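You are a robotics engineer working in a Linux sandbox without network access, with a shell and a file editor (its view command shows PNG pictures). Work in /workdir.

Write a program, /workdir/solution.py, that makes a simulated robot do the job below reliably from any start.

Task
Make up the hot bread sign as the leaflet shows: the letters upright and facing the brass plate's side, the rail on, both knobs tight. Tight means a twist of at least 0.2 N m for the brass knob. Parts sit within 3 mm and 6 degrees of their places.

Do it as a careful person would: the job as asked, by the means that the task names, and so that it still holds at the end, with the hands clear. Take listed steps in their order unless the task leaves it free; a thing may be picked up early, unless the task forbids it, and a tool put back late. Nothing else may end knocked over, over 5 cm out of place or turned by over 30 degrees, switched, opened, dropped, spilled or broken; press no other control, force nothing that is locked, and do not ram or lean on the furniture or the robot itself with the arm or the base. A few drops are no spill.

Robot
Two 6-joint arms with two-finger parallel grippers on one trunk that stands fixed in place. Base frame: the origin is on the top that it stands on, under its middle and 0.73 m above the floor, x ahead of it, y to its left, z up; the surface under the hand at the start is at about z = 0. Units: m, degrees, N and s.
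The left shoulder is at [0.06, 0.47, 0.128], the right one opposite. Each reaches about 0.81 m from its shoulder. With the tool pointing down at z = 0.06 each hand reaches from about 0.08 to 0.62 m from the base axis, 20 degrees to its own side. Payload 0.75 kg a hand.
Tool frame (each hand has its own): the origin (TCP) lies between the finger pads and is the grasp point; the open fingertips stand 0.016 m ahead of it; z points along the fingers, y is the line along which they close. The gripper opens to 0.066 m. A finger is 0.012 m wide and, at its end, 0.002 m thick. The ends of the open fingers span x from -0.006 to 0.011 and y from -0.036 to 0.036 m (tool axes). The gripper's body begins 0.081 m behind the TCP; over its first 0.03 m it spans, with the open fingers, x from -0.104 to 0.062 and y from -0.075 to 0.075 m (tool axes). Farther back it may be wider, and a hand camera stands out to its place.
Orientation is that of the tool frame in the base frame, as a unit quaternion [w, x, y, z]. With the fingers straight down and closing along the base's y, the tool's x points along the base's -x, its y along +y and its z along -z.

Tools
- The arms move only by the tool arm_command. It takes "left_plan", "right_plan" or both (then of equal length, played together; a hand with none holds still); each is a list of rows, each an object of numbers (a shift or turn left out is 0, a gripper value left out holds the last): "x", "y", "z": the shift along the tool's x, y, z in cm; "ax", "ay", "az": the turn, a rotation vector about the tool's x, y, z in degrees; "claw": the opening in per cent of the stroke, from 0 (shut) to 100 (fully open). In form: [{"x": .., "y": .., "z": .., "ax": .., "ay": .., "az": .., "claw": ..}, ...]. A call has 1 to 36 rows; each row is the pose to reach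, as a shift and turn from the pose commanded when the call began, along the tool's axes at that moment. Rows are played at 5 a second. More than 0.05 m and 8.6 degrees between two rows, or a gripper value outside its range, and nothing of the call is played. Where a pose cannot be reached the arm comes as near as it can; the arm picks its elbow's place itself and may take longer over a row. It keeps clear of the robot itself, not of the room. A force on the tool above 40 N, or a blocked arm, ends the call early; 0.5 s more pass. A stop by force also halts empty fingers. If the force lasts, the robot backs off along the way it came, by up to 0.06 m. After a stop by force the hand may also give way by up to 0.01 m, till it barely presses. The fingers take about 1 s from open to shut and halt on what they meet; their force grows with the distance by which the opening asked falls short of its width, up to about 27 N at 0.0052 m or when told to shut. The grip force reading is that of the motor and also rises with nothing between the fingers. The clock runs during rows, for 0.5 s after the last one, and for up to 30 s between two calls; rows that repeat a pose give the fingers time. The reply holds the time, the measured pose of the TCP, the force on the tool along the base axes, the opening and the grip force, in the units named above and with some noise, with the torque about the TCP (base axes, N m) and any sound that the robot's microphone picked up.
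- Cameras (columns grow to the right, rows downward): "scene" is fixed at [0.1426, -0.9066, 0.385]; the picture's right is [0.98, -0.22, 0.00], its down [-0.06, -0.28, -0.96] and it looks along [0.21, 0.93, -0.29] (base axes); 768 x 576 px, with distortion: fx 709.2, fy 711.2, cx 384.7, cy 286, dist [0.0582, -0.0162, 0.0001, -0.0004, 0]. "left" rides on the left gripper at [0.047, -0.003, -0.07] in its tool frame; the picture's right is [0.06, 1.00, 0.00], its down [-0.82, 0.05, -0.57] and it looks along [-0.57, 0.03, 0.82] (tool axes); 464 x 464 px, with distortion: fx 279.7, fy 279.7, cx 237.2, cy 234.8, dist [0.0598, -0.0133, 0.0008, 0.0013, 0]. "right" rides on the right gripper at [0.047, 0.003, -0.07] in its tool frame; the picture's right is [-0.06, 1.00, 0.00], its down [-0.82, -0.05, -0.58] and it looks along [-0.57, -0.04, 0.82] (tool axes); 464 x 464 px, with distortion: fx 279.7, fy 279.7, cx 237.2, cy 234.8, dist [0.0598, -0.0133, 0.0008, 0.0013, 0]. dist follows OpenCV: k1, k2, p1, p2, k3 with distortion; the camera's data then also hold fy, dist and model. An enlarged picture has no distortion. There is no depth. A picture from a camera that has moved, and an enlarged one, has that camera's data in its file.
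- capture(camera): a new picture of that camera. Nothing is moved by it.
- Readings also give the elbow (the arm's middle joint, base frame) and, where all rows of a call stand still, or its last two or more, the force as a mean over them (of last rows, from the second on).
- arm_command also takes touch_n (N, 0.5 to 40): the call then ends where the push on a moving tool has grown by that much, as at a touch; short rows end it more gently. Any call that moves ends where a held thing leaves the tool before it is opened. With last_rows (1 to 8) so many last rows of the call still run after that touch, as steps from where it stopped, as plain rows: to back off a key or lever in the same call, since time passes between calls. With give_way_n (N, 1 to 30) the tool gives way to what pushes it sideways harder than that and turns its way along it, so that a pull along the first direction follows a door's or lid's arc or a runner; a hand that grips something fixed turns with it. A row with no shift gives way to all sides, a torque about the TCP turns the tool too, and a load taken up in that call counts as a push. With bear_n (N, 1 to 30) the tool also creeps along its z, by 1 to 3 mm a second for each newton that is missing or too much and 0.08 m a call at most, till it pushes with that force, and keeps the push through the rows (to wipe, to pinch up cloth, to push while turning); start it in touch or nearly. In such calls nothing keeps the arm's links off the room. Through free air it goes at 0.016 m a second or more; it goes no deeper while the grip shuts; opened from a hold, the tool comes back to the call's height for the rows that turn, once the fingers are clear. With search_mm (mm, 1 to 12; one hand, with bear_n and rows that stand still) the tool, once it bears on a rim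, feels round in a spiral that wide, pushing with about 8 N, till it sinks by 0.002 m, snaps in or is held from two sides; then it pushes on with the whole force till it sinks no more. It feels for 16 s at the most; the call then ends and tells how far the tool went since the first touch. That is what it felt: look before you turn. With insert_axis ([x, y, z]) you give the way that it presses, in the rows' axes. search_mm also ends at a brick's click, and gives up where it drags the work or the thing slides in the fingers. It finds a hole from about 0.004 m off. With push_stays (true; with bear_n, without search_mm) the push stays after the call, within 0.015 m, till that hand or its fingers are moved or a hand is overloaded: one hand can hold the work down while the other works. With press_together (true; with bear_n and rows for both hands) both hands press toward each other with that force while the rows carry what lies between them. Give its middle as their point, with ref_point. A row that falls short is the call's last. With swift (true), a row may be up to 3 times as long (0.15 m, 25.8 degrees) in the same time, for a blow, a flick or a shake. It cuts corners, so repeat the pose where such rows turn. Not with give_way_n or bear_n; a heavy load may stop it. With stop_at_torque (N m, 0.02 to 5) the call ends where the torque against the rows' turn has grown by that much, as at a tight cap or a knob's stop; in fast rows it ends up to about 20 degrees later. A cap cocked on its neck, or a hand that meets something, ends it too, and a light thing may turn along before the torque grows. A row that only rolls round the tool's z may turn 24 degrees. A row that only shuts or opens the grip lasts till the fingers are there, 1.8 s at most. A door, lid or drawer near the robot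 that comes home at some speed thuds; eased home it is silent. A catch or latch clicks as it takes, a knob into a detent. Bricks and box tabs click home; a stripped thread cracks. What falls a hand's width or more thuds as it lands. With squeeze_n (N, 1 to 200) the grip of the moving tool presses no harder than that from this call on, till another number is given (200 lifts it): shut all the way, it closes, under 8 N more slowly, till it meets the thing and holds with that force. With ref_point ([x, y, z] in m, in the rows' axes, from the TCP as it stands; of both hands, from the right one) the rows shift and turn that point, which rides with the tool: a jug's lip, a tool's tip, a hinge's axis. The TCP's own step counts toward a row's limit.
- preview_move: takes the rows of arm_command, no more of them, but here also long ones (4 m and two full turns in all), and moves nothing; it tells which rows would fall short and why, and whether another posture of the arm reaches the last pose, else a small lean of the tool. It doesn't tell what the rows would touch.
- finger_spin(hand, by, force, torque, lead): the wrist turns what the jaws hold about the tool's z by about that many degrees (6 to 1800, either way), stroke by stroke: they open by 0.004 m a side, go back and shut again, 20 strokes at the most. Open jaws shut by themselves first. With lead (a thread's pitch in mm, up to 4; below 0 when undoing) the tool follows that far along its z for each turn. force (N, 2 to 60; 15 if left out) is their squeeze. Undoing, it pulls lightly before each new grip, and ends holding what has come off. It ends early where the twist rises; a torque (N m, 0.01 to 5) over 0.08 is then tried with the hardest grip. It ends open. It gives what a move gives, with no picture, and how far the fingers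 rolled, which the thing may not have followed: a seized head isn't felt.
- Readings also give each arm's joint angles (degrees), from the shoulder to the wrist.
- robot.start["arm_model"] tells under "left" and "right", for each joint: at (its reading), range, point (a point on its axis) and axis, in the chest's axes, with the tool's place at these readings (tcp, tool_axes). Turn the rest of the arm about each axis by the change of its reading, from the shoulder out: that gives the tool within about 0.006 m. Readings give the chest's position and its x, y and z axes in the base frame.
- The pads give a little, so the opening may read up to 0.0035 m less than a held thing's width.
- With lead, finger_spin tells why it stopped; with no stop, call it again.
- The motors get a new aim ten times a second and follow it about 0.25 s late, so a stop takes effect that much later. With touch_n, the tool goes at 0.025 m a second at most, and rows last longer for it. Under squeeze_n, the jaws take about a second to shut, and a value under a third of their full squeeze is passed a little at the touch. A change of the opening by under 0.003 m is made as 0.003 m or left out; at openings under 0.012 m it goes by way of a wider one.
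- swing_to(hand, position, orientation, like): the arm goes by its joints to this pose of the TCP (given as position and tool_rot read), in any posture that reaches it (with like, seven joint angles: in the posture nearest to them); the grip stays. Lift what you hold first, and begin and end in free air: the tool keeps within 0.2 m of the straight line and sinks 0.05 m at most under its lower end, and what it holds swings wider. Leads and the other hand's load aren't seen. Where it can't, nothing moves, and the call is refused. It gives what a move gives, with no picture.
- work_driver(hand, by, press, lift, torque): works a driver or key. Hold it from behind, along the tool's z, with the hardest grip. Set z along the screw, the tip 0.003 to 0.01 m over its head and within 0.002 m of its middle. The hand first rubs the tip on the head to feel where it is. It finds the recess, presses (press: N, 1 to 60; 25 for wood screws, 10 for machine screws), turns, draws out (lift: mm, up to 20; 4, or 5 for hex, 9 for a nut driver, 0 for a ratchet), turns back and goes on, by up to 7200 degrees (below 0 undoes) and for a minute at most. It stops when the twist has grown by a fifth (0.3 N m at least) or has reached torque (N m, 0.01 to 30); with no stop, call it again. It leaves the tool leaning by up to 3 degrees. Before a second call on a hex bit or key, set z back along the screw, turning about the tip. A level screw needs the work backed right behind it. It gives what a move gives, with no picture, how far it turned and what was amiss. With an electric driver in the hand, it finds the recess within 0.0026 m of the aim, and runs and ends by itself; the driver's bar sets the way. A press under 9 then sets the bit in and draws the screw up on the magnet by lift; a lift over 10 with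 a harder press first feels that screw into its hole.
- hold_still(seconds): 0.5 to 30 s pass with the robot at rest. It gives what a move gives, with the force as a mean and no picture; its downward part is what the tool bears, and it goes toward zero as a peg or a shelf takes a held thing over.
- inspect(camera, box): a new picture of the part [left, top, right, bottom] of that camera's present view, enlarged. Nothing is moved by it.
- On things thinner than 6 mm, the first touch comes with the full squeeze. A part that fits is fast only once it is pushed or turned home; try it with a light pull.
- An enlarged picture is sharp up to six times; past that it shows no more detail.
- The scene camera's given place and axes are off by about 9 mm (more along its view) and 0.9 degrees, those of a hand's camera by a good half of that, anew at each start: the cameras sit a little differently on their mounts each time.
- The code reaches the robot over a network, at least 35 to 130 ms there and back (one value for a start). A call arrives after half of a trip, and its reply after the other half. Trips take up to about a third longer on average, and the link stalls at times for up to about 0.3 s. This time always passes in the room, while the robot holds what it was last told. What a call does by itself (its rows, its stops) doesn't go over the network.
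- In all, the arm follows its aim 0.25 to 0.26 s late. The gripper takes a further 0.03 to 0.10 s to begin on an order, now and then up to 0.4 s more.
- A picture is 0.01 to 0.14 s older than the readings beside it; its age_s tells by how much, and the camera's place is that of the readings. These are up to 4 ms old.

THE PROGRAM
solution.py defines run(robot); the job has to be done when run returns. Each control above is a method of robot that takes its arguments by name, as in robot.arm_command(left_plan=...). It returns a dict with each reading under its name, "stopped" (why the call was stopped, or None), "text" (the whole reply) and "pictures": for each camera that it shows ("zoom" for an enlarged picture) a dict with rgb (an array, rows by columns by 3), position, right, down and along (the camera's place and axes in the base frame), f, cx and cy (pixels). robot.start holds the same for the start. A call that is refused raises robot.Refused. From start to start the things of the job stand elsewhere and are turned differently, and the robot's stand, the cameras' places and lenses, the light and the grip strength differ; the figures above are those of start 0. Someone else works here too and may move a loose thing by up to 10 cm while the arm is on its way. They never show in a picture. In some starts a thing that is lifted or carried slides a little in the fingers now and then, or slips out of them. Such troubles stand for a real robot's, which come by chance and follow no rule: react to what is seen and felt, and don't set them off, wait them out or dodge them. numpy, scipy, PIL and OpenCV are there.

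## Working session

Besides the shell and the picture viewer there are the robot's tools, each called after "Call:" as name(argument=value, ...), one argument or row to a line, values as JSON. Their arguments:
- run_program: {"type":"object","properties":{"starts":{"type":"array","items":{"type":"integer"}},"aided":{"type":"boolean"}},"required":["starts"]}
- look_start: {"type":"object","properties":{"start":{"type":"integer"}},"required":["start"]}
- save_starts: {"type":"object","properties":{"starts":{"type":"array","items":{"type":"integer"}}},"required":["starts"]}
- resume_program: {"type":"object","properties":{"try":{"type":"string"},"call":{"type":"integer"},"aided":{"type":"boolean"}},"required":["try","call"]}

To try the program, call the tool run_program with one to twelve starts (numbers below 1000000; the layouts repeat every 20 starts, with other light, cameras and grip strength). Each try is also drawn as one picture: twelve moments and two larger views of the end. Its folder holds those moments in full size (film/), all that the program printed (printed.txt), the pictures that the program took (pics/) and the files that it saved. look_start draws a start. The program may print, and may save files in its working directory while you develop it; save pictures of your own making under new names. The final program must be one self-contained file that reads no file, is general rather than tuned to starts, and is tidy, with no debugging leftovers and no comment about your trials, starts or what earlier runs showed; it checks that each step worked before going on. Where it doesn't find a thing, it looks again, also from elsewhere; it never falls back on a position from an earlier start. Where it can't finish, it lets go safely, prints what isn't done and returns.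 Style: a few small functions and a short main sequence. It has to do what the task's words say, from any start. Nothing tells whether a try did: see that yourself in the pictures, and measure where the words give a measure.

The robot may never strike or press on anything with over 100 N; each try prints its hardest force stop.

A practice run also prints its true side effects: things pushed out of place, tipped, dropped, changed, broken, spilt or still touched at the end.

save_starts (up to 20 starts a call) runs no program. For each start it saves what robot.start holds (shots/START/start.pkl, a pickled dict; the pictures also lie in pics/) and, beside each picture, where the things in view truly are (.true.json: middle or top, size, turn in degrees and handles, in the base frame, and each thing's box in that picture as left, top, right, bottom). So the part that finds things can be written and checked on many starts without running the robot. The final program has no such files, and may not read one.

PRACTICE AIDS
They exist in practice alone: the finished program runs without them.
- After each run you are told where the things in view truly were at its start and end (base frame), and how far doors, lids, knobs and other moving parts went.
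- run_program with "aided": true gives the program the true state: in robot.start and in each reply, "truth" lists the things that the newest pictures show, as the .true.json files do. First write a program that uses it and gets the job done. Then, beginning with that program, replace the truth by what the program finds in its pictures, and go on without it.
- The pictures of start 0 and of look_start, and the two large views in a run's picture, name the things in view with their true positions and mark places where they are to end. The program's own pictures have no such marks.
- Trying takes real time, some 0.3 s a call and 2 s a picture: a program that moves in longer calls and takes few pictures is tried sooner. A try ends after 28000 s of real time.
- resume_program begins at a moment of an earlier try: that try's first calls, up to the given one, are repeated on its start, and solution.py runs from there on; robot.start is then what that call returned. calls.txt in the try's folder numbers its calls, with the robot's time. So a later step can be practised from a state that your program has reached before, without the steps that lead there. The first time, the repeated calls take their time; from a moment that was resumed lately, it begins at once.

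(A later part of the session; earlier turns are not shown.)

```bash
cd /workdir && ls && wc -l src/*.py && cat build.sh && cat src/p1_math.py src/p2_shapes.py
```

```text
build.sh
crop.py
data.py
ed.py
events.py
found.pkl
geo.py
mock.py
mont.py
old
pecks.py
pics
replay.py
runs
shots
solution.py
src
start0
summ.py
t_col.py
t_eval.py
t_find.py
t_fingers.py
t_leaf.py
tr.py
util.py
   99 src/dev.py
    1 src/e0.py
   37 src/e1.py
   16 src/e10.py
   18 src/e11.py
    8 src/e12.py
   39 src/e2.py
   48 src/e3.py
   20 src/e4.py
    7 src/e5.py
   46 src/e6.py
   36 src/e7.py
   17 src/e8.py
   16 src/e9.py
   76 src/kin.py
   17 src/log.py
   15 src/mv0.py
  195 src/p1_math.py
  259 src/p2_shapes.py
  187 src/p3_arm.py
  196 src/p4_world.py
  131 src/p5_plan.py
  172 src/p6_find.py
  202 src/p7_job.py
   40 src/seed.py
  109 src/vis0.py
 2007 total
#!/bin/bash
# build.sh [experiment]  -> dev solution.py ; build.sh final -> clean
cd /workdir
if [ "$1" = final ]; then cat src/p[0-9]_*.py > solution.py
else cat src/p[0-9]_*.py src/log.py ${1:+src/$1.py} src/dev.py > solution.py; fi
python3 -c "import solution"
"""Makes up the hot bread sign: nine letter tiles, the rail, two knobs.

The hand cameras fit the known outlines of the parts. One Kalman filter turns these fits into the
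places of the parts and the errors of both arms, and every grip and every seat is steered by it.
"""
from collections import namedtuple
from functools import lru_cache
from itertools import product

import cv2
import numpy as np
from scipy.spatial import ConvexHull
from scipy.spatial.transform import Rotation

rad, deg, norm, inv = np.radians, np.degrees, np.linalg.norm, np.linalg.inv
MM = 0.001


class Trouble(Exception):
    """A step did not go as planned."""


# ---------------------------------------------------------------- poses

def pose(p=(0, 0, 0), r=(0, 0, 0)):
    T, r = np.eye(4), np.asarray(r, float)
    T[:3, :3] = r if r.ndim == 2 else cv2.Rodrigues(r)[0]
    T[:3, 3] = p
    return T


def shift(x=0.0, y=0.0, z=0.0):
    """A shift in mm."""
    return pose(np.array([x, y, z]) * MM)


def turn(x=0.0, y=0.0, z=0.0):
    """A turn in degrees."""
    return pose(r=rad([x, y, z]))


def apply(T, points):
    return np.asarray(points) @ T[:3, :3].T + T[:3, 3]


def rotvec(T):
    return Rotation.from_matrix(T[:3, :3]).as_rotvec()


def twist(x):
    """The pose reached by the small screw motion x (shift, then rotation vector)."""
    return pose(pose(r=x[3:] / 2)[:3, :3] @ x[:3], x[3:])


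def untwist(T):
    r = rotvec(T)
    return np.r_[pose(r=-r / 2)[:3, :3] @ T[:3, 3], r]


def between(A, B, part):
    D = inv(A) @ B
    return A @ pose(D[:3, 3] * part, rotvec(D) * part)


def adjoint(T):
    """Rewrites a screw motion from the frame T into the frame that T is given in."""
    R = T[:3, :3]
    return np.block([[R, np.cross(T[:3, 3], R.T).T], [np.zeros((3, 3)), R]])


def downward(x, y, z, yaw, tilt=0):
    """Tool pose with the fingers down and the camera looking toward yaw; tilt swings the fingers that way."""
    return shift(x, y, z) @ turn(z=yaw) @ turn(y=180 - tilt)


def heading(T):
    return deg(np.arctan2(T[1, 0], T[0, 0]))


def spread(mm, degrees):
    """Covariance of a pose from its standard deviations."""
    return np.diag(np.r_[np.broadcast_to(mm, 3) * MM, rad(np.broadcast_to(degrees, 3))] ** 2)


# ---------------------------------------------------------------- kinematics

SIDE = {"left": 1, "right": -1}
ELBOW, FOREARM, HAND = np.array([0.05955, 0, 0.3]), 0.3, 0.1997
UPPER, CRANK, STRETCH = norm(ELBOW), np.arctan2(ELBOW[0], ELBOW[2]), 0.602


def shoulder(side):
    return np.array([0.06, 0.47 * SIDE[side], 0.128])


def forward(side, q):
    return (pose(shoulder(side), (0, 0, q[0])) @ pose(r=(0, q[1], 0)) @ pose(ELBOW, (0, q[2], 0))
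            @ pose((FOREARM, 0, 0), (q[3], 0, 0)) @ pose(r=(0, q[4] + np.pi / 2, 0))
            @ pose((0, 0, HAND), (0, 0, q[5])))


def wrist(side, T):
    return T[:3, 3] - HAND * T[:3, 2] - shoulder(side)


def inverse(side, T, most=UPPER + FOREARM - 1e-6):
    """Joint angles for a tool pose; the wrist comes no farther from the shoulder than the most given."""
    w = wrist(side, T)
    d = np.clip(norm(w), 0.05, most)
    waist = np.arctan2(w[1], w[0])
    lean = np.arctan2(norm(w[:2]), w[2]) - np.arccos((UPPER**2 + d**2 - FOREARM**2) / (2 * UPPER * d)) - CRANK
    bend = np.arccos((d**2 - UPPER**2 - FOREARM**2) / (2 * UPPER * FOREARM)) + CRANK - np.pi / 2
    R = pose(r=(0, -lean - bend, 0)) @ pose(r=(0, 0, -waist)) @ T
    return np.array([waist, lean, bend, np.arctan2(R[1, 2], -R[2, 2]), np.arccos(np.clip(R[0, 2], -1, 1)),
                     np.arctan2(R[0, 1], -R[0, 0])])


def gravity(q):
    """Rough torque (N m) of the arm's own weight on each joint."""
    hand = 0.5 * (np.cos(q[1] + q[2]) * np.cos(q[4]) - np.sin(q[1] + q[2]) * np.sin(q[4]) * np.cos(q[3]))
    fore = 2.96 * np.cos(q[1] + q[2]) + hand
    return np.array([0, 5.6 * np.sin(q[1] + CRANK) + fore, fore, -0.5 * np.sin(q[3]) * np.sin(q[4]), hand, 0])


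# ---------------------------------------------------------------- estimation

class Unknown:
    """Six uncertain numbers: a pose, or one value for each joint."""

    def __init__(self, value):
        self.value = value

    def move(self, x):
        self.value = self.value @ twist(x) if self.value.ndim == 2 else self.value + x


class Belief:
    """Kalman filter over a changing set of unknowns."""

    def __init__(self):
        self.items, self.cov = [], np.zeros((0, 0))

    def rows(self, item):
        k = 6 * self.items.index(item)
        return slice(k, k + 6)

    def loosen(self, item, cov):
        if item not in self.items:
            self.items.append(item)
            self.cov = np.pad(self.cov, (0, 6))
        self.cov[self.rows(item), self.rows(item)] += cov

    def fix(self, item):
        if item in self.items:
            self.cov = np.delete(np.delete(self.cov, self.rows(item), 0), self.rows(item), 1)
            self.items.remove(item)

    def checkpoint(self):
        """Gives a function that brings the belief back to what it is now."""
        items, values, cov = list(self.items), [item.value for item in self.items], self.cov.copy()

        def undo():
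            self.items, self.cov = list(items), cov.copy()
            for item, value in zip(items, values):
                item.value = value

        return undo

    def fade(self, item, keep, cov):
        """Forgets a part of what is known about a small pose error."""
        item.value = twist(keep * untwist(item.value))
        self.cov[self.rows(item)] *= keep
        self.cov[:, self.rows(item)] *= keep
        self.loosen(item, (1 - keep**2) * cov)

    def slope(self, model):
        back, columns = inv(model()), []
        for item, x in product(self.items, np.eye(6) * 1e-5):
            kept = item.value
            item.move(x)
            D = model() @ back
            columns.append(np.r_[D[:3, 3], D[2, 1], D[0, 2], D[1, 0]] / 1e-5)
            item.value = kept
        return np.array(columns).T

    def correct(self, model, J, fitted, information):
        """Takes over a pose that was fitted with this belief as its prior."""
        S = J @ self.cov @ J.T + 1e-12 * np.eye(6)
        gain = self.cov @ J.T @ inv(S)
        for _ in range(3):
            x = gain @ untwist(fitted @ inv(model()))
            for item in self.items:
                item.move(x[self.rows(item)])
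        self.cov -= gain @ (S - inv(inv(S) + information)) @ gain.T
        self.cov = (self.cov + self.cov.T) / 2


# ---------------------------------------------------------------- shapes (sizes in mm)

# Two ways in which the colour may change outward across an edge, each as weights of red, green and blue.
WOOD, HOLE = (-0.2, 0.6, 0.6, -2.0, 1.5, 0.7), (-1.8, 1.3, 0.9, 1.0, -0.3, -1.0)
IVORY, BRASS = (-0.3, 0.5, 0.8, 0.3, -0.5, -0.8), (-0.2, -0.9, 1.1) * 2
DARK, PAPER = (0.5, 0.3, 0.2) * 2, (-0.5, -0.5, -0.3) * 2
POINT, TANGENT, OUTWARD, FACE_A, FACE_B = (slice(k, k + 3) for k in range(0, 15, 3))
TONE = slice(15, 21)


def edge(a, b, outward, faces, tone, step):
    """Samples along an edge. It shows where just one of its two faces looks toward the camera."""
    a, b = np.array(a, float), np.array(b, float)
    count = max(1, round(norm(b - a) / step))
    points = a + np.outer((np.arange(count) + 0.7) / (count + 0.4), b - a)
    return np.c_[points * MM, np.tile([*(b - a) / norm(b - a), *outward, *faces[0], *faces[1], *tone], (count, 1))]


def mark(corners, normal, tone, step=3):
    """A closed outline on a face."""
    corners, out = np.array(corners, float), []
    for a, b in zip(corners, np.roll(corners, 1, 0)):
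        outward = np.cross(b - a, normal) / norm(b - a)
        outward *= np.sign(outward @ (a - corners.mean(0)))
        out.append(edge(a, b, outward, (normal, (0, 0, 0)), tone, step))
    return np.vstack(out)


def box(x, y, z):
    return list(product(x, y, z))


def oblong(x, y, z, half_x, half_y):
    return [(x + i * half_x, y + j * half_y, z) for i, j in ((-1, -1), (1, -1), (1, 1), (-1, 1))]


def rings(x, *profile, count=24):
    return [(x + r * np.cos(a), r * np.sin(a), z) for r, z in profile for a in np.arange(count) * 2 * np.pi / count]


class Shape:
    """Convex solids, each given as (corners, tone), and marks on them."""

    def __init__(self, solids, marks=(), step=5):
        self.solids, edges = [], list(marks)
        for corners, tone in solids:
            hull = ConvexHull(corners)
            normals = hull.equations[:, :3]
            self.solids.append(np.unique(hull.equations.round(5), axis=0) * (1, 1, 1, MM))
            for i, k in product(range(len(normals)), range(3)):
                j = hull.neighbors[i, k]
                if i < j and normals[i] @ normals[j] < 0.999:
                    ends = hull.points[np.delete(hull.simplices[i], k)]
                    edges.append(edge(*ends, normals[i] + normals[j], normals[[i, j]], tone, step))
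        self.edges = np.vstack(edges)
        points = self.edges[:, POINT]
        self.points = points[np.unique((points / 0.008).round(), axis=0, return_index=True)[1]]
        self.middle, self.size = (points.min(0) + points.max(0)) / 2, np.ptp(points, axis=0)

    def gaps(self, points):
        """About how far each point is from the shape, up to 0.05 m."""
        out = np.full(points.shape[:-1], 0.05)
        near = (np.abs(points - self.middle) < self.size / 2 + 0.05).all(-1)
        for planes in self.solids if near.any() else ():
            out[near] = np.minimum(out[near], (points[near] @ planes[:, :3].T + planes[:, 3]).max(1))
        return out

    def lying(self, *turns):
        """For each turn, the pose in which the shape lies on the table with its middle over the origin."""
        return [pose((*-apply(T, self.middle)[:2], -apply(T, self.edges[:, POINT])[:, 2].min())) @ T for T in turns]

    def hides(self, points, eye):
        hidden = np.zeros(len(points), bool)
        for planes in self.solids:
            start, end = (p @ planes[:, :3].T + planes[:, 3] + 0.2 * MM for p in (points, eye))
            crossing = start / (start - end + 1e-12)
            hidden |= np.where(end < start, crossing, 0).max(1) < np.where(end < start, 1, crossing).min(1)
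        return hidden


# Each part has x along its length, its front toward -y and its underside at z = 0.
WORD = "PÃOQUENTE"
SLOT_X = [36 * (k - 4) + (11 if k > 2 else -11) for k in range(9)]
RACK_SEATS = [(x, y, z) for y, z in ((-30, 6), (30, 26)) for x in (-46, 0, 46)]
POST_X, BASE_TOP, SLOT_FLOOR, POST_SHOULDER, POST_TIP = 192, 28, 16, 69.5, 96.5

# The letters as lines of x, z pairs.
STROKES = {"A": [(-8, -11, 0, 13, 8, -11), (-5, -4, 5, -4)], "F": [(8, 11, -8, 11, -8, -11), (-8, 0, 5, 0)],
           "N": [(-8, -11, -8, 11, 8, -11, 8, 11)], "P": [(-8, -11, -8, 11, 4, 11, 8, 5, 4, -1, -8, -1)],
           "O": [(0, 11, 6, 8, 9, 0, 6, -8, 0, -11, -6, -8, -9, 0, -6, 8, 0, 11)],
           "T": [(-8, 11, 8, 11), (0, 11, 0, -11)], "U": [(-8, 11, -8, -5, -4, -11, 4, -11, 8, -5, 8, 11)]}
STROKES |= {letter: STROKES[like] + [line] for letter, like, line in (
    ("Ã", "A", (-6, 16, -2, 18, 2, 16, 6, 18)), ("E", "F", (-8, -11, 8, -11)), ("Q", "O", (2, -4, 10, -13)),
    ("R", "P", (1, -1, 8, -12)))}

BASE = Shape([(box((-212, 212), (-38, 38), (1.4, BASE_TOP)), WOOD)]
             + [(rings(s * POST_X, (7, BASE_TOP), (7, POST_SHOULDER)), BRASS) for s in (-1, 1)]
             + [(rings(s * POST_X, (2.95, POST_SHOULDER), (2.95, 95.3), (1.9, POST_TIP), count=12), BRASS)
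                for s in (-1, 1)],
             [mark(oblong(x, 0, BASE_TOP, 16.3, 4.3), (0, 0, 1), DARK) for x in SLOT_X])
RACK = Shape([(box((-74, 74), (-60, 0), (0, 16)), WOOD), (box((-74, 74), (0, 60), (0, 36)), WOOD)])
RACK.edges = RACK.edges[np.abs(RACK.edges[:, 1]) > MM]
TILE = Shape([(box((-16, 16), (-2.8, 2.8), (1.2, 56.8)) + box((-14.8, 14.8), (-4, 4), (1.2, 56.8))
               + box((-14.8, 14.8), (-2.8, 2.8), (0, 58)), IVORY)], step=2.2)
RAIL = Shape([(box((-208, 208), (-13, 13), (0, 16)), WOOD)],
             [mark(rings(s * POST_X, (3.6, 8 + 8 * up), count=16), (0, 0, up), HOLE)
              for s, up in product((-1, 1), repeat=2)], step=4)
REST = Shape([(box((-130, 130), (-35, 35), (0, 6)), WOOD)]
             + [(box((110 * s, 124 * s), (-35, 35), (5, 18)), WOOD) for s in (-1, 1)])
KNOB = Shape([(rings(0, (8, 0), (8, 9)), BRASS),
              (rings(0, (12.6, 8), (12.6, 19.7), (8, 23.8), (4.5, 25.3), (1, 25.8)), BRASS)], step=1.7)
SHEET = turn(x=60.5)
LEAFLET = Shape([([*apply(SHEET, oblong(0, 151, 0, 210, 151)), (-200, 150, 0), (200, 150, 0)], PAPER)],
                [mark(apply(SHEET, oblong(101 * k - 151.5, y, 0, 48.5, 64)), SHEET[:3, 2], PAPER, step=12)
                 for k, y in product(range(4), (74, 206))], step=12)
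FIXTURES = Shape([(rings(0, (50, 0), (50, 45), (34, 105), count=12), DARK),
                  (rings(0, (22, 90), count=8) + rings(-130, (22, 500), count=8), DARK)]
                 + [(np.add(rings(60, (r, 0), (r, z), count=12), (0, y, 0)), DARK)
                    for y in (-470, 470) for r, z in ((104, 14), (60, 170))], step=15)
PALM = np.array(box((-104, 62), (-75, 75), (-200, -81))) * MM


def finger_edges(width):
    out = []
    for s in (-1, 1):
        near, far, root, tip, back = ((x, s * (width / MM / 2 + y), z) for x, y, z in (
            (8.68, -0.16, 16), (-1.24, -0.16, 16), (-20.08, 5.11, -35), (8.9, 1.21, 16), (15.91, 17.34, -20)))
        for a, b, outward, step in ((near, far, (0, -s, 0), 1.2), (far, root, (0, -s, 0), 2.5), (tip, back, (1, 0, 0), 2)):
            out.append(edge(a, b, outward, np.zeros((2, 3)), DARK, step))
    return np.vstack(out)


def finger_corners(width, s):
    corners = np.array([(9, 0, 16), (-1.5, 0, 16), (9, 1.5, 16), (16.5, 18, -21), (16, 3.5, -21), (21, 22, -30),
                        (21, 4.5, -30), (-22, 5.5, -40), (-22, 25, -40), (21, 25, -50), (21, 6, -50),
                        (-32, 8, -70), (-32, 30, -70), (15, 8, -70), (15, 30, -70)]) * MM
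    return (corners + (0, width / 2, 0)) * (1, s, 1)


@lru_cache(maxsize=None)
def hand_shape(width):
    fingers = [(finger_corners(width, s) / MM, DARK) for s in (-1, 1)]
    return Shape(fingers + [(PALM / MM, DARK), (box((30, 66), (-23, 23), (-90, -58)), DARK)], step=8)


# ---------------------------------------------------------------- pictures

# The share of the edge samples in view that lie on an edge, their count, the correction and how sure it is.
Fit = namedtuple("Fit", "share count x information")
NO_FIT = Fit(0.0, 0, np.zeros(6), np.zeros((6, 6)))


def evidence(fit):
    return (fit.share - 0.3) * fit.count


class View:
    """One picture of a hand camera."""

    def __init__(self, picture):
        self.rgb = picture["rgb"].astype(np.float32)
        self.focal = np.array([picture["f"], picture.get("fy", picture["f"])])
        self.centre = np.array([picture["cx"], picture["cy"]])
        self.dist = picture.get("dist", np.zeros(5))
        axes = np.array([picture["right"], picture["down"], picture["along"]]).T
        self.reading = pose(picture["position"], Rotation.from_matrix(axes).as_matrix())
        self.clear = np.ones(self.rgb.shape[:2], np.uint8)

    def project(self, T, points):
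        P = apply(T, points)
        x, y = (P[:, :2] / np.maximum(P[:, 2:], 1e-4)).T
        r = np.minimum(x * x + y * y, 2.0)
        k1, k2, p1, p2, k3 = self.dist
        g = 1 + r * (k1 + r * (k2 + r * k3)) + 2 * (p1 * y.clip(-2, 2) + p2 * x.clip(-2, 2))
        return (np.c_[x * g + p2 * r, y * g + p1 * r] * self.focal + self.centre).clip(-9000, 9000)

    def blank(self, image, T, corners):
        """Zeroes the pixels that a convex body covers, with a margin."""
        ahead = corners[apply(T, corners)[:, 2] > 0.005]
        if len(ahead):
            outline = cv2.convexHull(self.project(T, ahead).astype(np.int32))
            cv2.fillConvexPoly(image, outline, 0)
            cv2.polylines(image, [outline], True, 0, 6)

    def shows(self, pixels):
        last = np.array(self.clear.shape[::-1]) - 1
        u, v = pixels.clip(0, last).round().astype(int).T
        return (pixels > 3).all(1) & (pixels < last - 3).all(1) & (self.clear[v, u] > 0)

    def colours(self, pixels):
        return cv2.remap(self.rgb, pixels.astype(np.float32), None, cv2.INTER_LINEAR, borderMode=cv2.BORDER_REPLICATE)

    def tints(self):
        """Hue and saturation of each pixel, with the marble top as white."""
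        logs = np.log(cv2.GaussianBlur(self.rgb, (0, 0), 1) + 6)
        near = logs[:len(logs) // 3].reshape(-1, 3)
        red, green, blue = np.moveaxis(logs - np.median(near[near[:, 1] >= np.median(near[:, 1])], 0), 2, 0)
        return deg(np.arctan2(green - blue, red - green)), np.hypot(green - blue, red - green) + 1e-6

    def match(self, T, edges, reach):
        """For each edge sample: the best edge pixel across it, the direction across, and how clear it is."""
        pixels = self.project(T, edges[:, POINT])
        along, out = (self.project(T, edges[:, POINT] + 1e-4 * edges[:, k]) - pixels for k in (TANGENT, OUTWARD))
        along /= norm(along, axis=1, keepdims=True) + 1e-12
        across = along[:, ::-1] * (-1, 1)
        across[(across * out).sum(1) < 0] *= -1
        steps = np.arange(-reach - 2, reach + 2.1, 0.5)
        line = pixels[:, None] + steps[:, None] * across[:, None]
        rgb = sum(self.colours(line + k * along[:, None]) for k in (-1, 0, 1)) / 3
        v = rgb @ edges[:, TONE].reshape(-1, 2, 3).transpose(0, 2, 1)
        rise = (v[:, 3:-1] + v[:, 4:] - v[:, 1:-3] - v[:, :-4]).max(2) / 3
        before, at, after = rise[:, :-2], rise[:, 1:-1], rise[:, 2:]
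        strength = np.minimum(at / (rgb[:, 3:-3].mean(2) + 12), 0.25) * ((at >= before) & (at > after))
        best = np.arange(len(edges)), (strength * np.exp(-0.5 * (steps[3:-3] / reach) ** 2)).argmax(1)
        fine = 0.25 * (after - before)[best] / np.maximum((2 * at - before - after)[best], 1e-6)
        offset = steps[3:-3][best[1]] + fine.clip(-0.5, 0.5)
        return pixels + offset[:, None] * across, across, ((strength[best] - 0.02) / 0.06).clip(0, 1)

    def fit(self, edges, prior, cov, x, reaches):
        """Pulls the pose twist(x) @ prior onto the picture."""
        stiffness = inv(cov)
        for reach in reaches:
            seen = edges[self.shows(self.project(twist(x) @ prior, edges[:, POINT]))]
            if len(seen) < 10:
                return NO_FIT
            hits, across, clarity = self.match(twist(x) @ prior, seen, reach)

            def gaps(y):
                return ((self.project(twist(y) @ prior, seen[:, POINT]) - hits) * across).sum(1)

            r, step = gaps(x), np.zeros(6)
            J = np.array([(gaps(x + d) - r) / 1e-5 for d in np.eye(6) * 1e-5]).T
            for softness in (1, 0.5, 0.3, 0.25):
                weight = 0.5 * clarity / (1 + ((r + J @ step) / max(softness * reach, 1.0)) ** 2) ** 2
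                information = (J.T * weight) @ J
                step = -np.linalg.solve(information + stiffness, J.T @ (weight * r) + stiffness @ x)
            x = x + step
        share = (clarity * (np.abs(r + J @ step) < 1.2)).mean() - 0.002 * x @ stiffness @ x
        return Fit(share, len(seen), x, information)

    def search(self, outline, prior, cov, scatter):
        """Fits an outline, a function of the pose, from as many guesses as their scatter calls for."""
        edges = outline(prior)
        pixels = self.project(prior, edges[:, POINT])
        seen = self.shows(pixels)
        if seen.sum() < 10:
            return NO_FIT
        guesses = np.random.default_rng(0).normal(size=(40, 6)) @ np.linalg.cholesky(scatter).T
        guesses[0] = 0
        blur = np.mean([norm(self.project(twist(x) @ prior, edges[seen, POINT]) - pixels[seen], axis=1)
                        for x in guesses[1:9]])
        thinned = edges[::1 + seen.sum() // 200]
        best = max((self.fit(thinned, prior, cov, x, (10, 6, 3) if blur > 3 else (5, 3))
                    for x in guesses[:1 + int(blur**2 / 4)]), key=evidence)
        for reach in (32, 20, 12) if blur > 6 else ():
            best = max(best, self.fit(thinned, prior, cov, best.x, (reach, reach, 10, 6, 3)), key=evidence)
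        return self.fit(outline(twist(best.x) @ prior), prior, cov, best.x, (4, 3, 2))
```

```bash
cd /workdir && cat src/p3_arm.py src/p4_world.py
```

```text
# ---------------------------------------------------------------- arms

STROKE = 0.066
STIFFNESS = np.array([43, 265, 227, 78, 37, 10.4])
PLAY, PLAY_SPAN = spread(0.5, 0.15), 0.5


class Arm:
    """One arm: where its tool truly is, and which aims take it to a wanted pose."""

    def __init__(self, side, belief):
        self.side, self.belief = side, belief
        self.offset, self.flex = Unknown(np.zeros(6)), Unknown(np.zeros(6))
        self.play, self.mount, self.grip = (Unknown(np.eye(4)) for _ in range(3))
        belief.loosen(self.offset, np.diag(rad([1.3, 1.0, 1.3, 2.5, 2.5, 3.5]) ** 2))
        belief.loosen(self.flex, np.diag(rad([0.01, 0.08, 0.2, 0.5, 0.5, 0.01]) ** 2))
        belief.loosen(self.play, PLAY)
        belief.loosen(self.mount, spread((3.5, 3.5, 7), 0.4))
        self.q = self.width = self.torque = self.aim = self.goal = self.lens = self.load = None
        self.knows_fingers = False
        self.drive, self.trim, self.push = np.zeros(6), np.zeros((2, 6)), np.zeros(3)

    def pose(self, q=None):
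        q = self.q if q is None else q
        return forward(self.side, q + self.offset.value + self.flex.value * gravity(q)) @ self.play.value

    def tip(self):
        """The pose of the part that the hand holds or is about to take; without one, that of the tool."""
        return self.pose() @ self.grip.value

    def joints(self, T):
        """The readings at which the tip truly has this pose."""
        q = inverse(self.side, T @ inv(self.play.value @ self.grip.value), STRETCH) - self.offset.value
        return q - self.flex.value * gravity(q)

    def read(self, reply):
        w, x, y, z = reply[self.side + "_tool_rot"]
        q = inverse(self.side, pose(reply[self.side + "_position"], Rotation.from_quat([x, y, z, w]).as_matrix()))
        if self.q is not None:
            self.belief.fade(self.play, np.exp(-norm(q - self.q) / PLAY_SPAN), PLAY)
        self.q, self.width = q, reply[self.side + "_width"]
        self.torque = -forward(self.side, q)[:3, 2] @ reply[self.side + "_wrist_torque"]

    def lead(self, q):
        """How far the aim has to lie beyond q to make up for sag and for friction."""
        load = gravity(q)
        sag = rad([0, 0.17, 0.45, 0, 0, 0]) + rad([0, 0.195, 0, 0.5, 0.8, 0]) * load
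        friction = rad([0.13, 0.58, 0.4, 0.14, 0.18, 0.22]) + rad([0, 0.1, 0, 0, 0, 0]) * np.abs(load)
        return friction * self.drive - sag + (self.trim * np.clip([self.drive, -self.drive], 0, 1)).sum(0)

    def aims(self, path, push=(0, 0, 0)):
        """Poses to command so that the joints follow this path while the fingertips come to push so hard (N)."""
        tips = [apply(forward(self.side, self.q + d), (0, 0, 0.04)) for d in np.eye(7, 6) * 1e-5]
        give = (np.array(tips[:6]) - tips[6]) / 1e-5 / STIFFNESS[:, None]
        self.drive, self.goal, out = np.zeros(6), self.q, []
        for q, force in zip(path, np.linspace(self.push, push, len(path) + 1)[1:]):
            self.drive, self.goal, self.push = (self.drive + (q - self.goal) / rad(0.08)).clip(-1, 1), q, force
            out.append(forward(self.side, q + self.lead(q) + give @ force))
        return out

    def learn(self):
        """Corrects the lead by what the last move through free air fell short."""
        short = (self.goal - self.q).clip(-0.01, 0.01)
        self.trim += 0.5 * short * np.array([self.drive > 0.9, self.drive < -0.9])

    def way(self, T):
        """How far the tool has to go to bring the tip to T, with turns counted in."""
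        D = inv(self.pose()) @ T @ inv(self.grip.value)
        return max(norm(D[:3, 3]), 0.2 * norm(rotvec(D)))

    def miss(self, T):
        """How many mm the part is off the pose T just beyond the fingertips, along the axes of T."""
        point = apply(inv(self.grip.value), (0, 0, 0.03))
        return (apply(inv(T) @ self.tip(), point) - point) / MM


def as_row(D):
    return dict(zip(("x", "y", "z", "ax", "ay", "az"), map(float, [*D[:3, 3] * 100, *deg(rotvec(D))])))


def row_length(D):
    """A move as a multiple of the longest row allowed."""
    only_rolls = np.allclose(D[:3, 2:], np.eye(4)[:3, 2:], atol=1e-9)
    return max(norm(D[:3, 3]) / 0.049, norm(rotvec(D)) / rad(23 if only_rolls else 8.4))


def subdivided(steps):
    """Puts rows in between so that no hand's row is too long; each step holds one pose for each hand."""
    out = []
    for before, after in zip(steps, steps[1:]):
        count = int(max(row_length(inv(A) @ B) for A, B in zip(before, after))) + 1
        out += [[between(A, B, (k + 1) / count) for A, B in zip(before, after)] for k in range(count)]
    return out


class Rig:
    """Both arms and the calls that move them."""

    def __init__(self, robot, belief):
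        self.robot = robot
        self.arms = [Arm(side, belief) for side in SIDE]
        self.call(lambda: robot.start)
        self.anchor(self.arms)

    def call(self, control, **arguments):
        try:
            reply = control(**arguments)
        except self.robot.Refused as refusal:
            raise Trouble(f"a call was refused: {refusal}") from None
        for arm in self.arms:
            arm.read(reply)
        return reply

    def anchor(self, arms):
        """Commands the present pose outright, since rows count from the commanded pose."""
        for arm in arms:
            arm.aim = arm.aims([arm.q])[0]
            x, y, z, w = Rotation.from_matrix(arm.aim[:3, :3]).as_quat().tolist()
            a, s = deg(arm.q).tolist(), -SIDE[arm.side]
            self.call(self.robot.swing_to, hand=arm.side, position=arm.aim[:3, 3].tolist(), orientation=[w, x, y, z],
                      like=[s * a[0], a[1], 0, a[2] + 90, s * a[3], a[4], s * a[5]])

    def follow(self, paths, opening=None, push=None, **options):
        """Plays one joint path for each arm given. With push, even a nil one, the hands may be in touch."""
        count = max(map(len, paths.values()))
        aims = [[arm.aim] + arm.aims(path + path[-1:] * (count - len(path)), (0, 0, 0) if push is None else push)
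                for arm, path in paths.items()]
        rows = subdivided(list(zip(*aims)))
        claw = {} if opening is None else {"claw": float(100 * opening / STROKE)}
        for k in range(0, len(rows), 36):
            for i, arm in enumerate(paths):
                options[arm.side + "_plan"] = [as_row(inv(arm.aim) @ row[i]) | claw for row in rows[k:k + 36]]
                arm.aim = rows[k:k + 36][-1][i]
            stopped = self.call(self.robot.arm_command, **options)["stopped"]
            if stopped:
                break
        if stopped or any(np.abs(arm.goal - arm.q).max() > rad(6) for arm in paths):
            self.anchor(paths)
            raise Trouble(f"the arm fell short: {stopped}")
        for arm in paths if push is None else ():
            arm.learn()

    def glide(self, goals, step, **options):
        count = int(max(arm.way(T) for arm, T in goals.items()) / (step * MM)) + 1
        self.follow({arm: [arm.joints(between(arm.tip(), T, (k + 1) / count)) for k in range(count)]
                     for arm, T in goals.items()}, **options)

    def move(self, arms, T, step=20, **options):
        """Takes the tip of each arm straight to T, in rows of so many mm."""
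        self.glide(dict.fromkeys(arms, T), step, **options)

    def lift(self, arms, mm, step=20, **options):
        self.glide({arm: shift(z=mm) @ arm.tip() for arm in arms}, step, **options)

    def back(self, arms, mm, T=None, **options):
        """Draws each hand back along its fingers, from where it is or from where its tip would be at T."""
        self.glide({arm: pose(-mm * MM * arm.pose()[:3, 2]) @ (arm.tip() if T is None else T) for arm in arms},
                   15, **options)

    def sweep(self, arm, T, **options):
        """Takes the tip to T by turning every joint about evenly, without a dip on the way."""
        end = arm.joints(T)
        count = int(norm((end - arm.q) * (1.5, 1.3, 1, 1, 1, 1)) / rad(7)) + 2
        path = np.array([forward(arm.side, q) for q in np.linspace(arm.q, end, count)])
        path[:, 2, 3] = np.linspace(path[0, 2, 3], path[-1, 2, 3], count)
        self.follow({arm: [inverse(arm.side, P) for P in path[1:]]}, **options)

    def settle(self, arms, T, within, tries=5):
        """Moves until each tip is within so many mm of T."""
        for _ in range(tries):
            off = [arm for arm in arms if norm(arm.miss(T) / within) > 1 or arm.way(T) > 0.005]
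            if off:
                self.move(off, T, step=8)

    def stay(self, arms, push=(0, 0, 0), **options):
        self.follow({arm: [arm.q] * 4 for arm in arms}, push=push, **options)

    def roll(self, arm, degrees):
        """Rolls the wrist alone."""
        rows = [{"az": float(a)} for a in np.linspace(0, degrees, int(abs(degrees) / 23.5) + 2)[1:]]
        arm.aim = arm.aim @ turn(z=degrees)
        stopped = self.call(self.robot.arm_command, **{arm.side + "_plan": rows})["stopped"]
        if stopped:
            self.anchor([arm])
            raise Trouble(f"the wrist was stopped: {stopped}")


# ---------------------------------------------------------------- the things on the table

def holds_of(grips):
    """One-handed holds. A hold gives, for each hand, the tool's pose in the part's frame."""
    return [{side: grip} for grip in grips for side in SIDE]


class Thing:
    """Something on the table (no holder), in another thing or in a hand.

    It is sought as a patch (length, width and height above the table) of its tint (hue, the hue's spread,
    saturation). Its rests are the poses in which it may lie there, give or take its slack. Its flips look the
    same but for a mark on one face; marked() rates a picture of that face, above 1 where the mark is there.
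    """
    name, shape, slack, flips = "robot", FIXTURES, spread((30, 30, 0.2), (0.05, 0.05, 10)), ()
    least_share = 0.65

    def __init__(self):
        self.holder, self.place, self.last_seen = None, Unknown(None), []

    def pose(self):
        return self.holder.pose() @ self.place.value if self.holder else self.place.value

    def centre(self):
        return apply(self.pose(), self.shape.middle)

    def root(self):
        return self.holder if isinstance(self.holder, Thing) else self

    def known(self):
        return self.root().place.value is not None


class Base(Thing):
    name, shape, tint, patch = "base", BASE, (30, 12, 0.32), (424, 80, 22)
    rests = flips = [turn(), turn(z=180)]
    face, face_size = shift(0, -38, 14.5), (170, 26)

    def marked(self, rgb):
        red, green, blue = np.log(rgb + 6).T
        yellow = 2 * green - red - blue
        return (np.median(yellow[70:-70, 14:-14]) - np.median(yellow[np.r_[:20, -20:0], 14:-14])) / 0.15


class Rack(Thing):
    name, shape, tint, patch = "letter rack", RACK, (54, 8, 0.39), (150, 122, 22)
    rests, least_share = RACK.lying(*(turn(z=yaw) for yaw in range(0, 360, 90))), 0.76


class Rest(Thing):
    name, shape, tint, patch = "rail rest", REST, (54, 8, 0.39), (260, 72, 6)
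    rests = REST.lying(turn())


class Leaflet(Thing):
    name, shape, tint, patch = "leaflet", LEAFLET, (42, 20, 0.17), (290, 40, 141)
    rests, slack = [turn(z=yaw) @ shift(-50, -80) for yaw in (0, 180)], spread((30, 30, 2), (1, 1, 10))
    least_share = 0.52


class Part(Thing):
    """A thing that goes into the base, where it sinks by its depth once it is aimed within its aim (mm)."""
    headroom, tips = 60, [turn()]


class Tile(Part):
    name, shape, tint, patch = "tile", TILE, (72, 22, 0.09), (58, 32, 8)
    rests = TILE.lying(turn())
    seating_holds = holds = holds_of(downward(0, 0, 50, yaw, tilt) @ shift(x=-3)
                                     for yaw in (0, 180) for tilt in (0, 12, 22))
    depth, aim = BASE_TOP - SLOT_FLOOR, 0.45
    face, face_size, letter = shift(0, -4, 32), (32, 44), None


class Rail(Part):
    name, shape, tint, patch = "rail", RAIL, (34, 12, 0.36), (416, 28, 20)
    rests = RAIL.lying(turn(), turn(x=90)) + [shift(z=18)]
    seating_holds = [{side: turn(z=yaw + 90 * SIDE[side]) @ downward(-x, 0, 18.5, 0) for side, x in zip(SIDE, xs)}
                     for yaw in (90, 270) for xs in product((152, 176, 194), repeat=2)]
    holds = seating_holds
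    depth, aim, headroom = POST_TIP - POST_SHOULDER, 0.6, 120
    flips, face, face_size = [turn(), shift(z=16) @ turn(x=180)], turn(x=90), (100, 30)

    def marked(self, rgb):
        profile = np.log(rgb + 6).mean((1, 2))
        return np.abs(profile[4:] + profile[:-4] - 2 * profile[2:-2])[13:-13].max() / 0.25


class Knob(Part):
    name, shape, tint, patch = "knob", KNOB, (74, 7, 0.6), (24, 24, 14)
    rests = KNOB.lying(turn())
    seating_holds = holds_of(downward(0, 0, 21, yaw) for yaw in range(0, 360, 30))
    holds = holds_of(downward(0, 0, 14, yaw, tilt) @ shift(z=-7) for yaw in range(0, 360, 30) for tilt in (0, 25))
    depth, aim = 5.5, 0.6


PUSHED, SLIPPED = spread((8, 8, 0), (0, 0, 3)), spread((3, 0.7, 5), (2, 9, 2))


class World:
    """What is known about the things, and the looking that keeps it true."""

    def __init__(self, robot):
        self.belief = Belief()
        self.rig = Rig(robot, self.belief)
        self.base, self.rail, self.rest, self.leaflet = Base(), Rail(), Rest(), Leaflet()
        self.racks, self.knobs, self.tiles = [Rack(), Rack()], [Knob(), Knob()], [Tile() for _ in range(12)]
        self.things = [Thing(), self.base, self.rail, self.rest, self.leaflet, *self.racks, *self.knobs, *self.tiles]
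        self.put(self.things[0], None, np.eye(4))
        for tile, (rack, seat) in zip(self.tiles, product(self.racks, RACK_SEATS)):
            self.put(tile, rack, shift(*seat))

    def poses(self, but=None):
        return {thing: thing.pose() for thing in self.things if thing.known() and thing is not but}

    def put(self, thing, holder, place, cov=None):
        """Notes a thing's place; without cov it counts as exact."""
        self.belief.fix(thing.place)
        thing.holder, thing.place = holder, Unknown(place)
        if cov is not None:
            self.doubt(thing, cov)

    def lose(self, thing):
        thing.last_seen = [thing.centre() * (1, 1, 0)]
        self.put(thing, None, None)

    def doubt(self, thing, cov):
        """Allows for a move along the holder's axes; in a hand, turns are about the grasp point."""
        place = thing.place.value
        A = adjoint(inv(place) if isinstance(thing.holder, Arm) else pose(thing.shape.middle, place[:3, :3].T))
        self.belief.loosen(thing.place, A @ cov @ A.T)

    def look(self, arm, box=None):
        """A new picture, or an enlarged part of one; its camera() gives the best guess of where it was taken."""
        if box:
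            view = View(self.rig.robot.inspect(camera=arm.side, box=box)["pictures"]["zoom"])
        else:
            view = View(self.rig.robot.capture(camera=arm.side)["pictures"][arm.side])
        if arm.lens is None:
            arm.lens = inv(forward(arm.side, arm.q)) @ view.reading
        q = arm.q = inverse(arm.side, view.reading @ inv(arm.lens))
        view.arm, view.camera = arm, lambda: arm.pose(q) @ arm.lens @ arm.mount.value
        if not arm.knows_fingers:
            fit, accept = self.measure(view, lambda: inv(arm.lens @ arm.mount.value), lambda T: finger_edges(arm.width))
            if fit.share > 0.7:
                accept()
                arm.knows_fingers = True
        if arm.load:
            arm.load.holder, arm.load.place = arm, arm.grip
        for hand in self.rig.arms:
            for corners in [finger_corners(hand.width, s) for s in (-1, 1)] + [PALM] * (hand is not arm):
                view.blank(view.clear, inv(view.camera()) @ hand.pose(), corners)
        return view

    def outline(self, thing, T):
        """The edge samples of a thing and of what sits in it that a camera sees, in the thing's frame."""
        eye, out = inv(T)[:3, 3], []
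        frames = {other: inv(thing.pose()) @ P for other, P in self.poses().items()}
        for part in (other for other in frames if thing in (other, other.holder)):
            E = part.shape.edges.copy()
            E[:, :15] = (E[:, :15].reshape(-1, 3) @ frames[part][:3, :3].T).reshape(-1, 15)
            E[:, POINT] += frames[part][:3, 3]
            a, b = (((eye - E[:, POINT]) * E[:, face]).sum(1) > 0 for face in (FACE_A, FACE_B))
            out.append(E[a != b])
        E = np.vstack(out)
        for other, frame in frames.items():
            E = E[~other.shape.hides(apply(inv(frame), E[:, POINT]), apply(inv(frame), eye))]
        return E

    def measure(self, view, model, outline, scatter=None):
        """Fits the pose that model() foretells. Gives the fit and a function that takes it into the belief."""
        J, prior = self.belief.slope(model), model()
        cov = J @ self.belief.cov @ J.T + 1e-12 * np.eye(6)
        scatter = cov if scatter is None else adjoint(prior) @ scatter @ adjoint(prior).T
        fit = view.search(outline, prior, cov, scatter)
        return fit, lambda: self.belief.correct(model, J, twist(fit.x) @ prior, fit.information)

    def fit(self, view, thing, scatter=None):
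        return self.measure(view, lambda: inv(view.camera()) @ thing.pose(), lambda T: self.outline(thing, T), scatter)

    def sees(self, view, thing, least=0.55):
        """Fits a thing in a fresh picture. Where it fits clearly better some way off, it has moved."""
        fit, accept = self.fit(view, thing)
        if 0 < fit.share < 0.85:
            undo = self.belief.checkpoint()
            self.doubt(thing, SLIPPED if isinstance(thing.holder, Arm) else PUSHED)
            wide, accept_wide = self.fit(view, thing)
            if wide.share > max(fit.share, least) + 0.1 and evidence(wide) > evidence(fit):
                fit, accept = wide, accept_wide
            else:
                undo()
        if fit.share >= least:
            accept()
        return fit.share >= least
```

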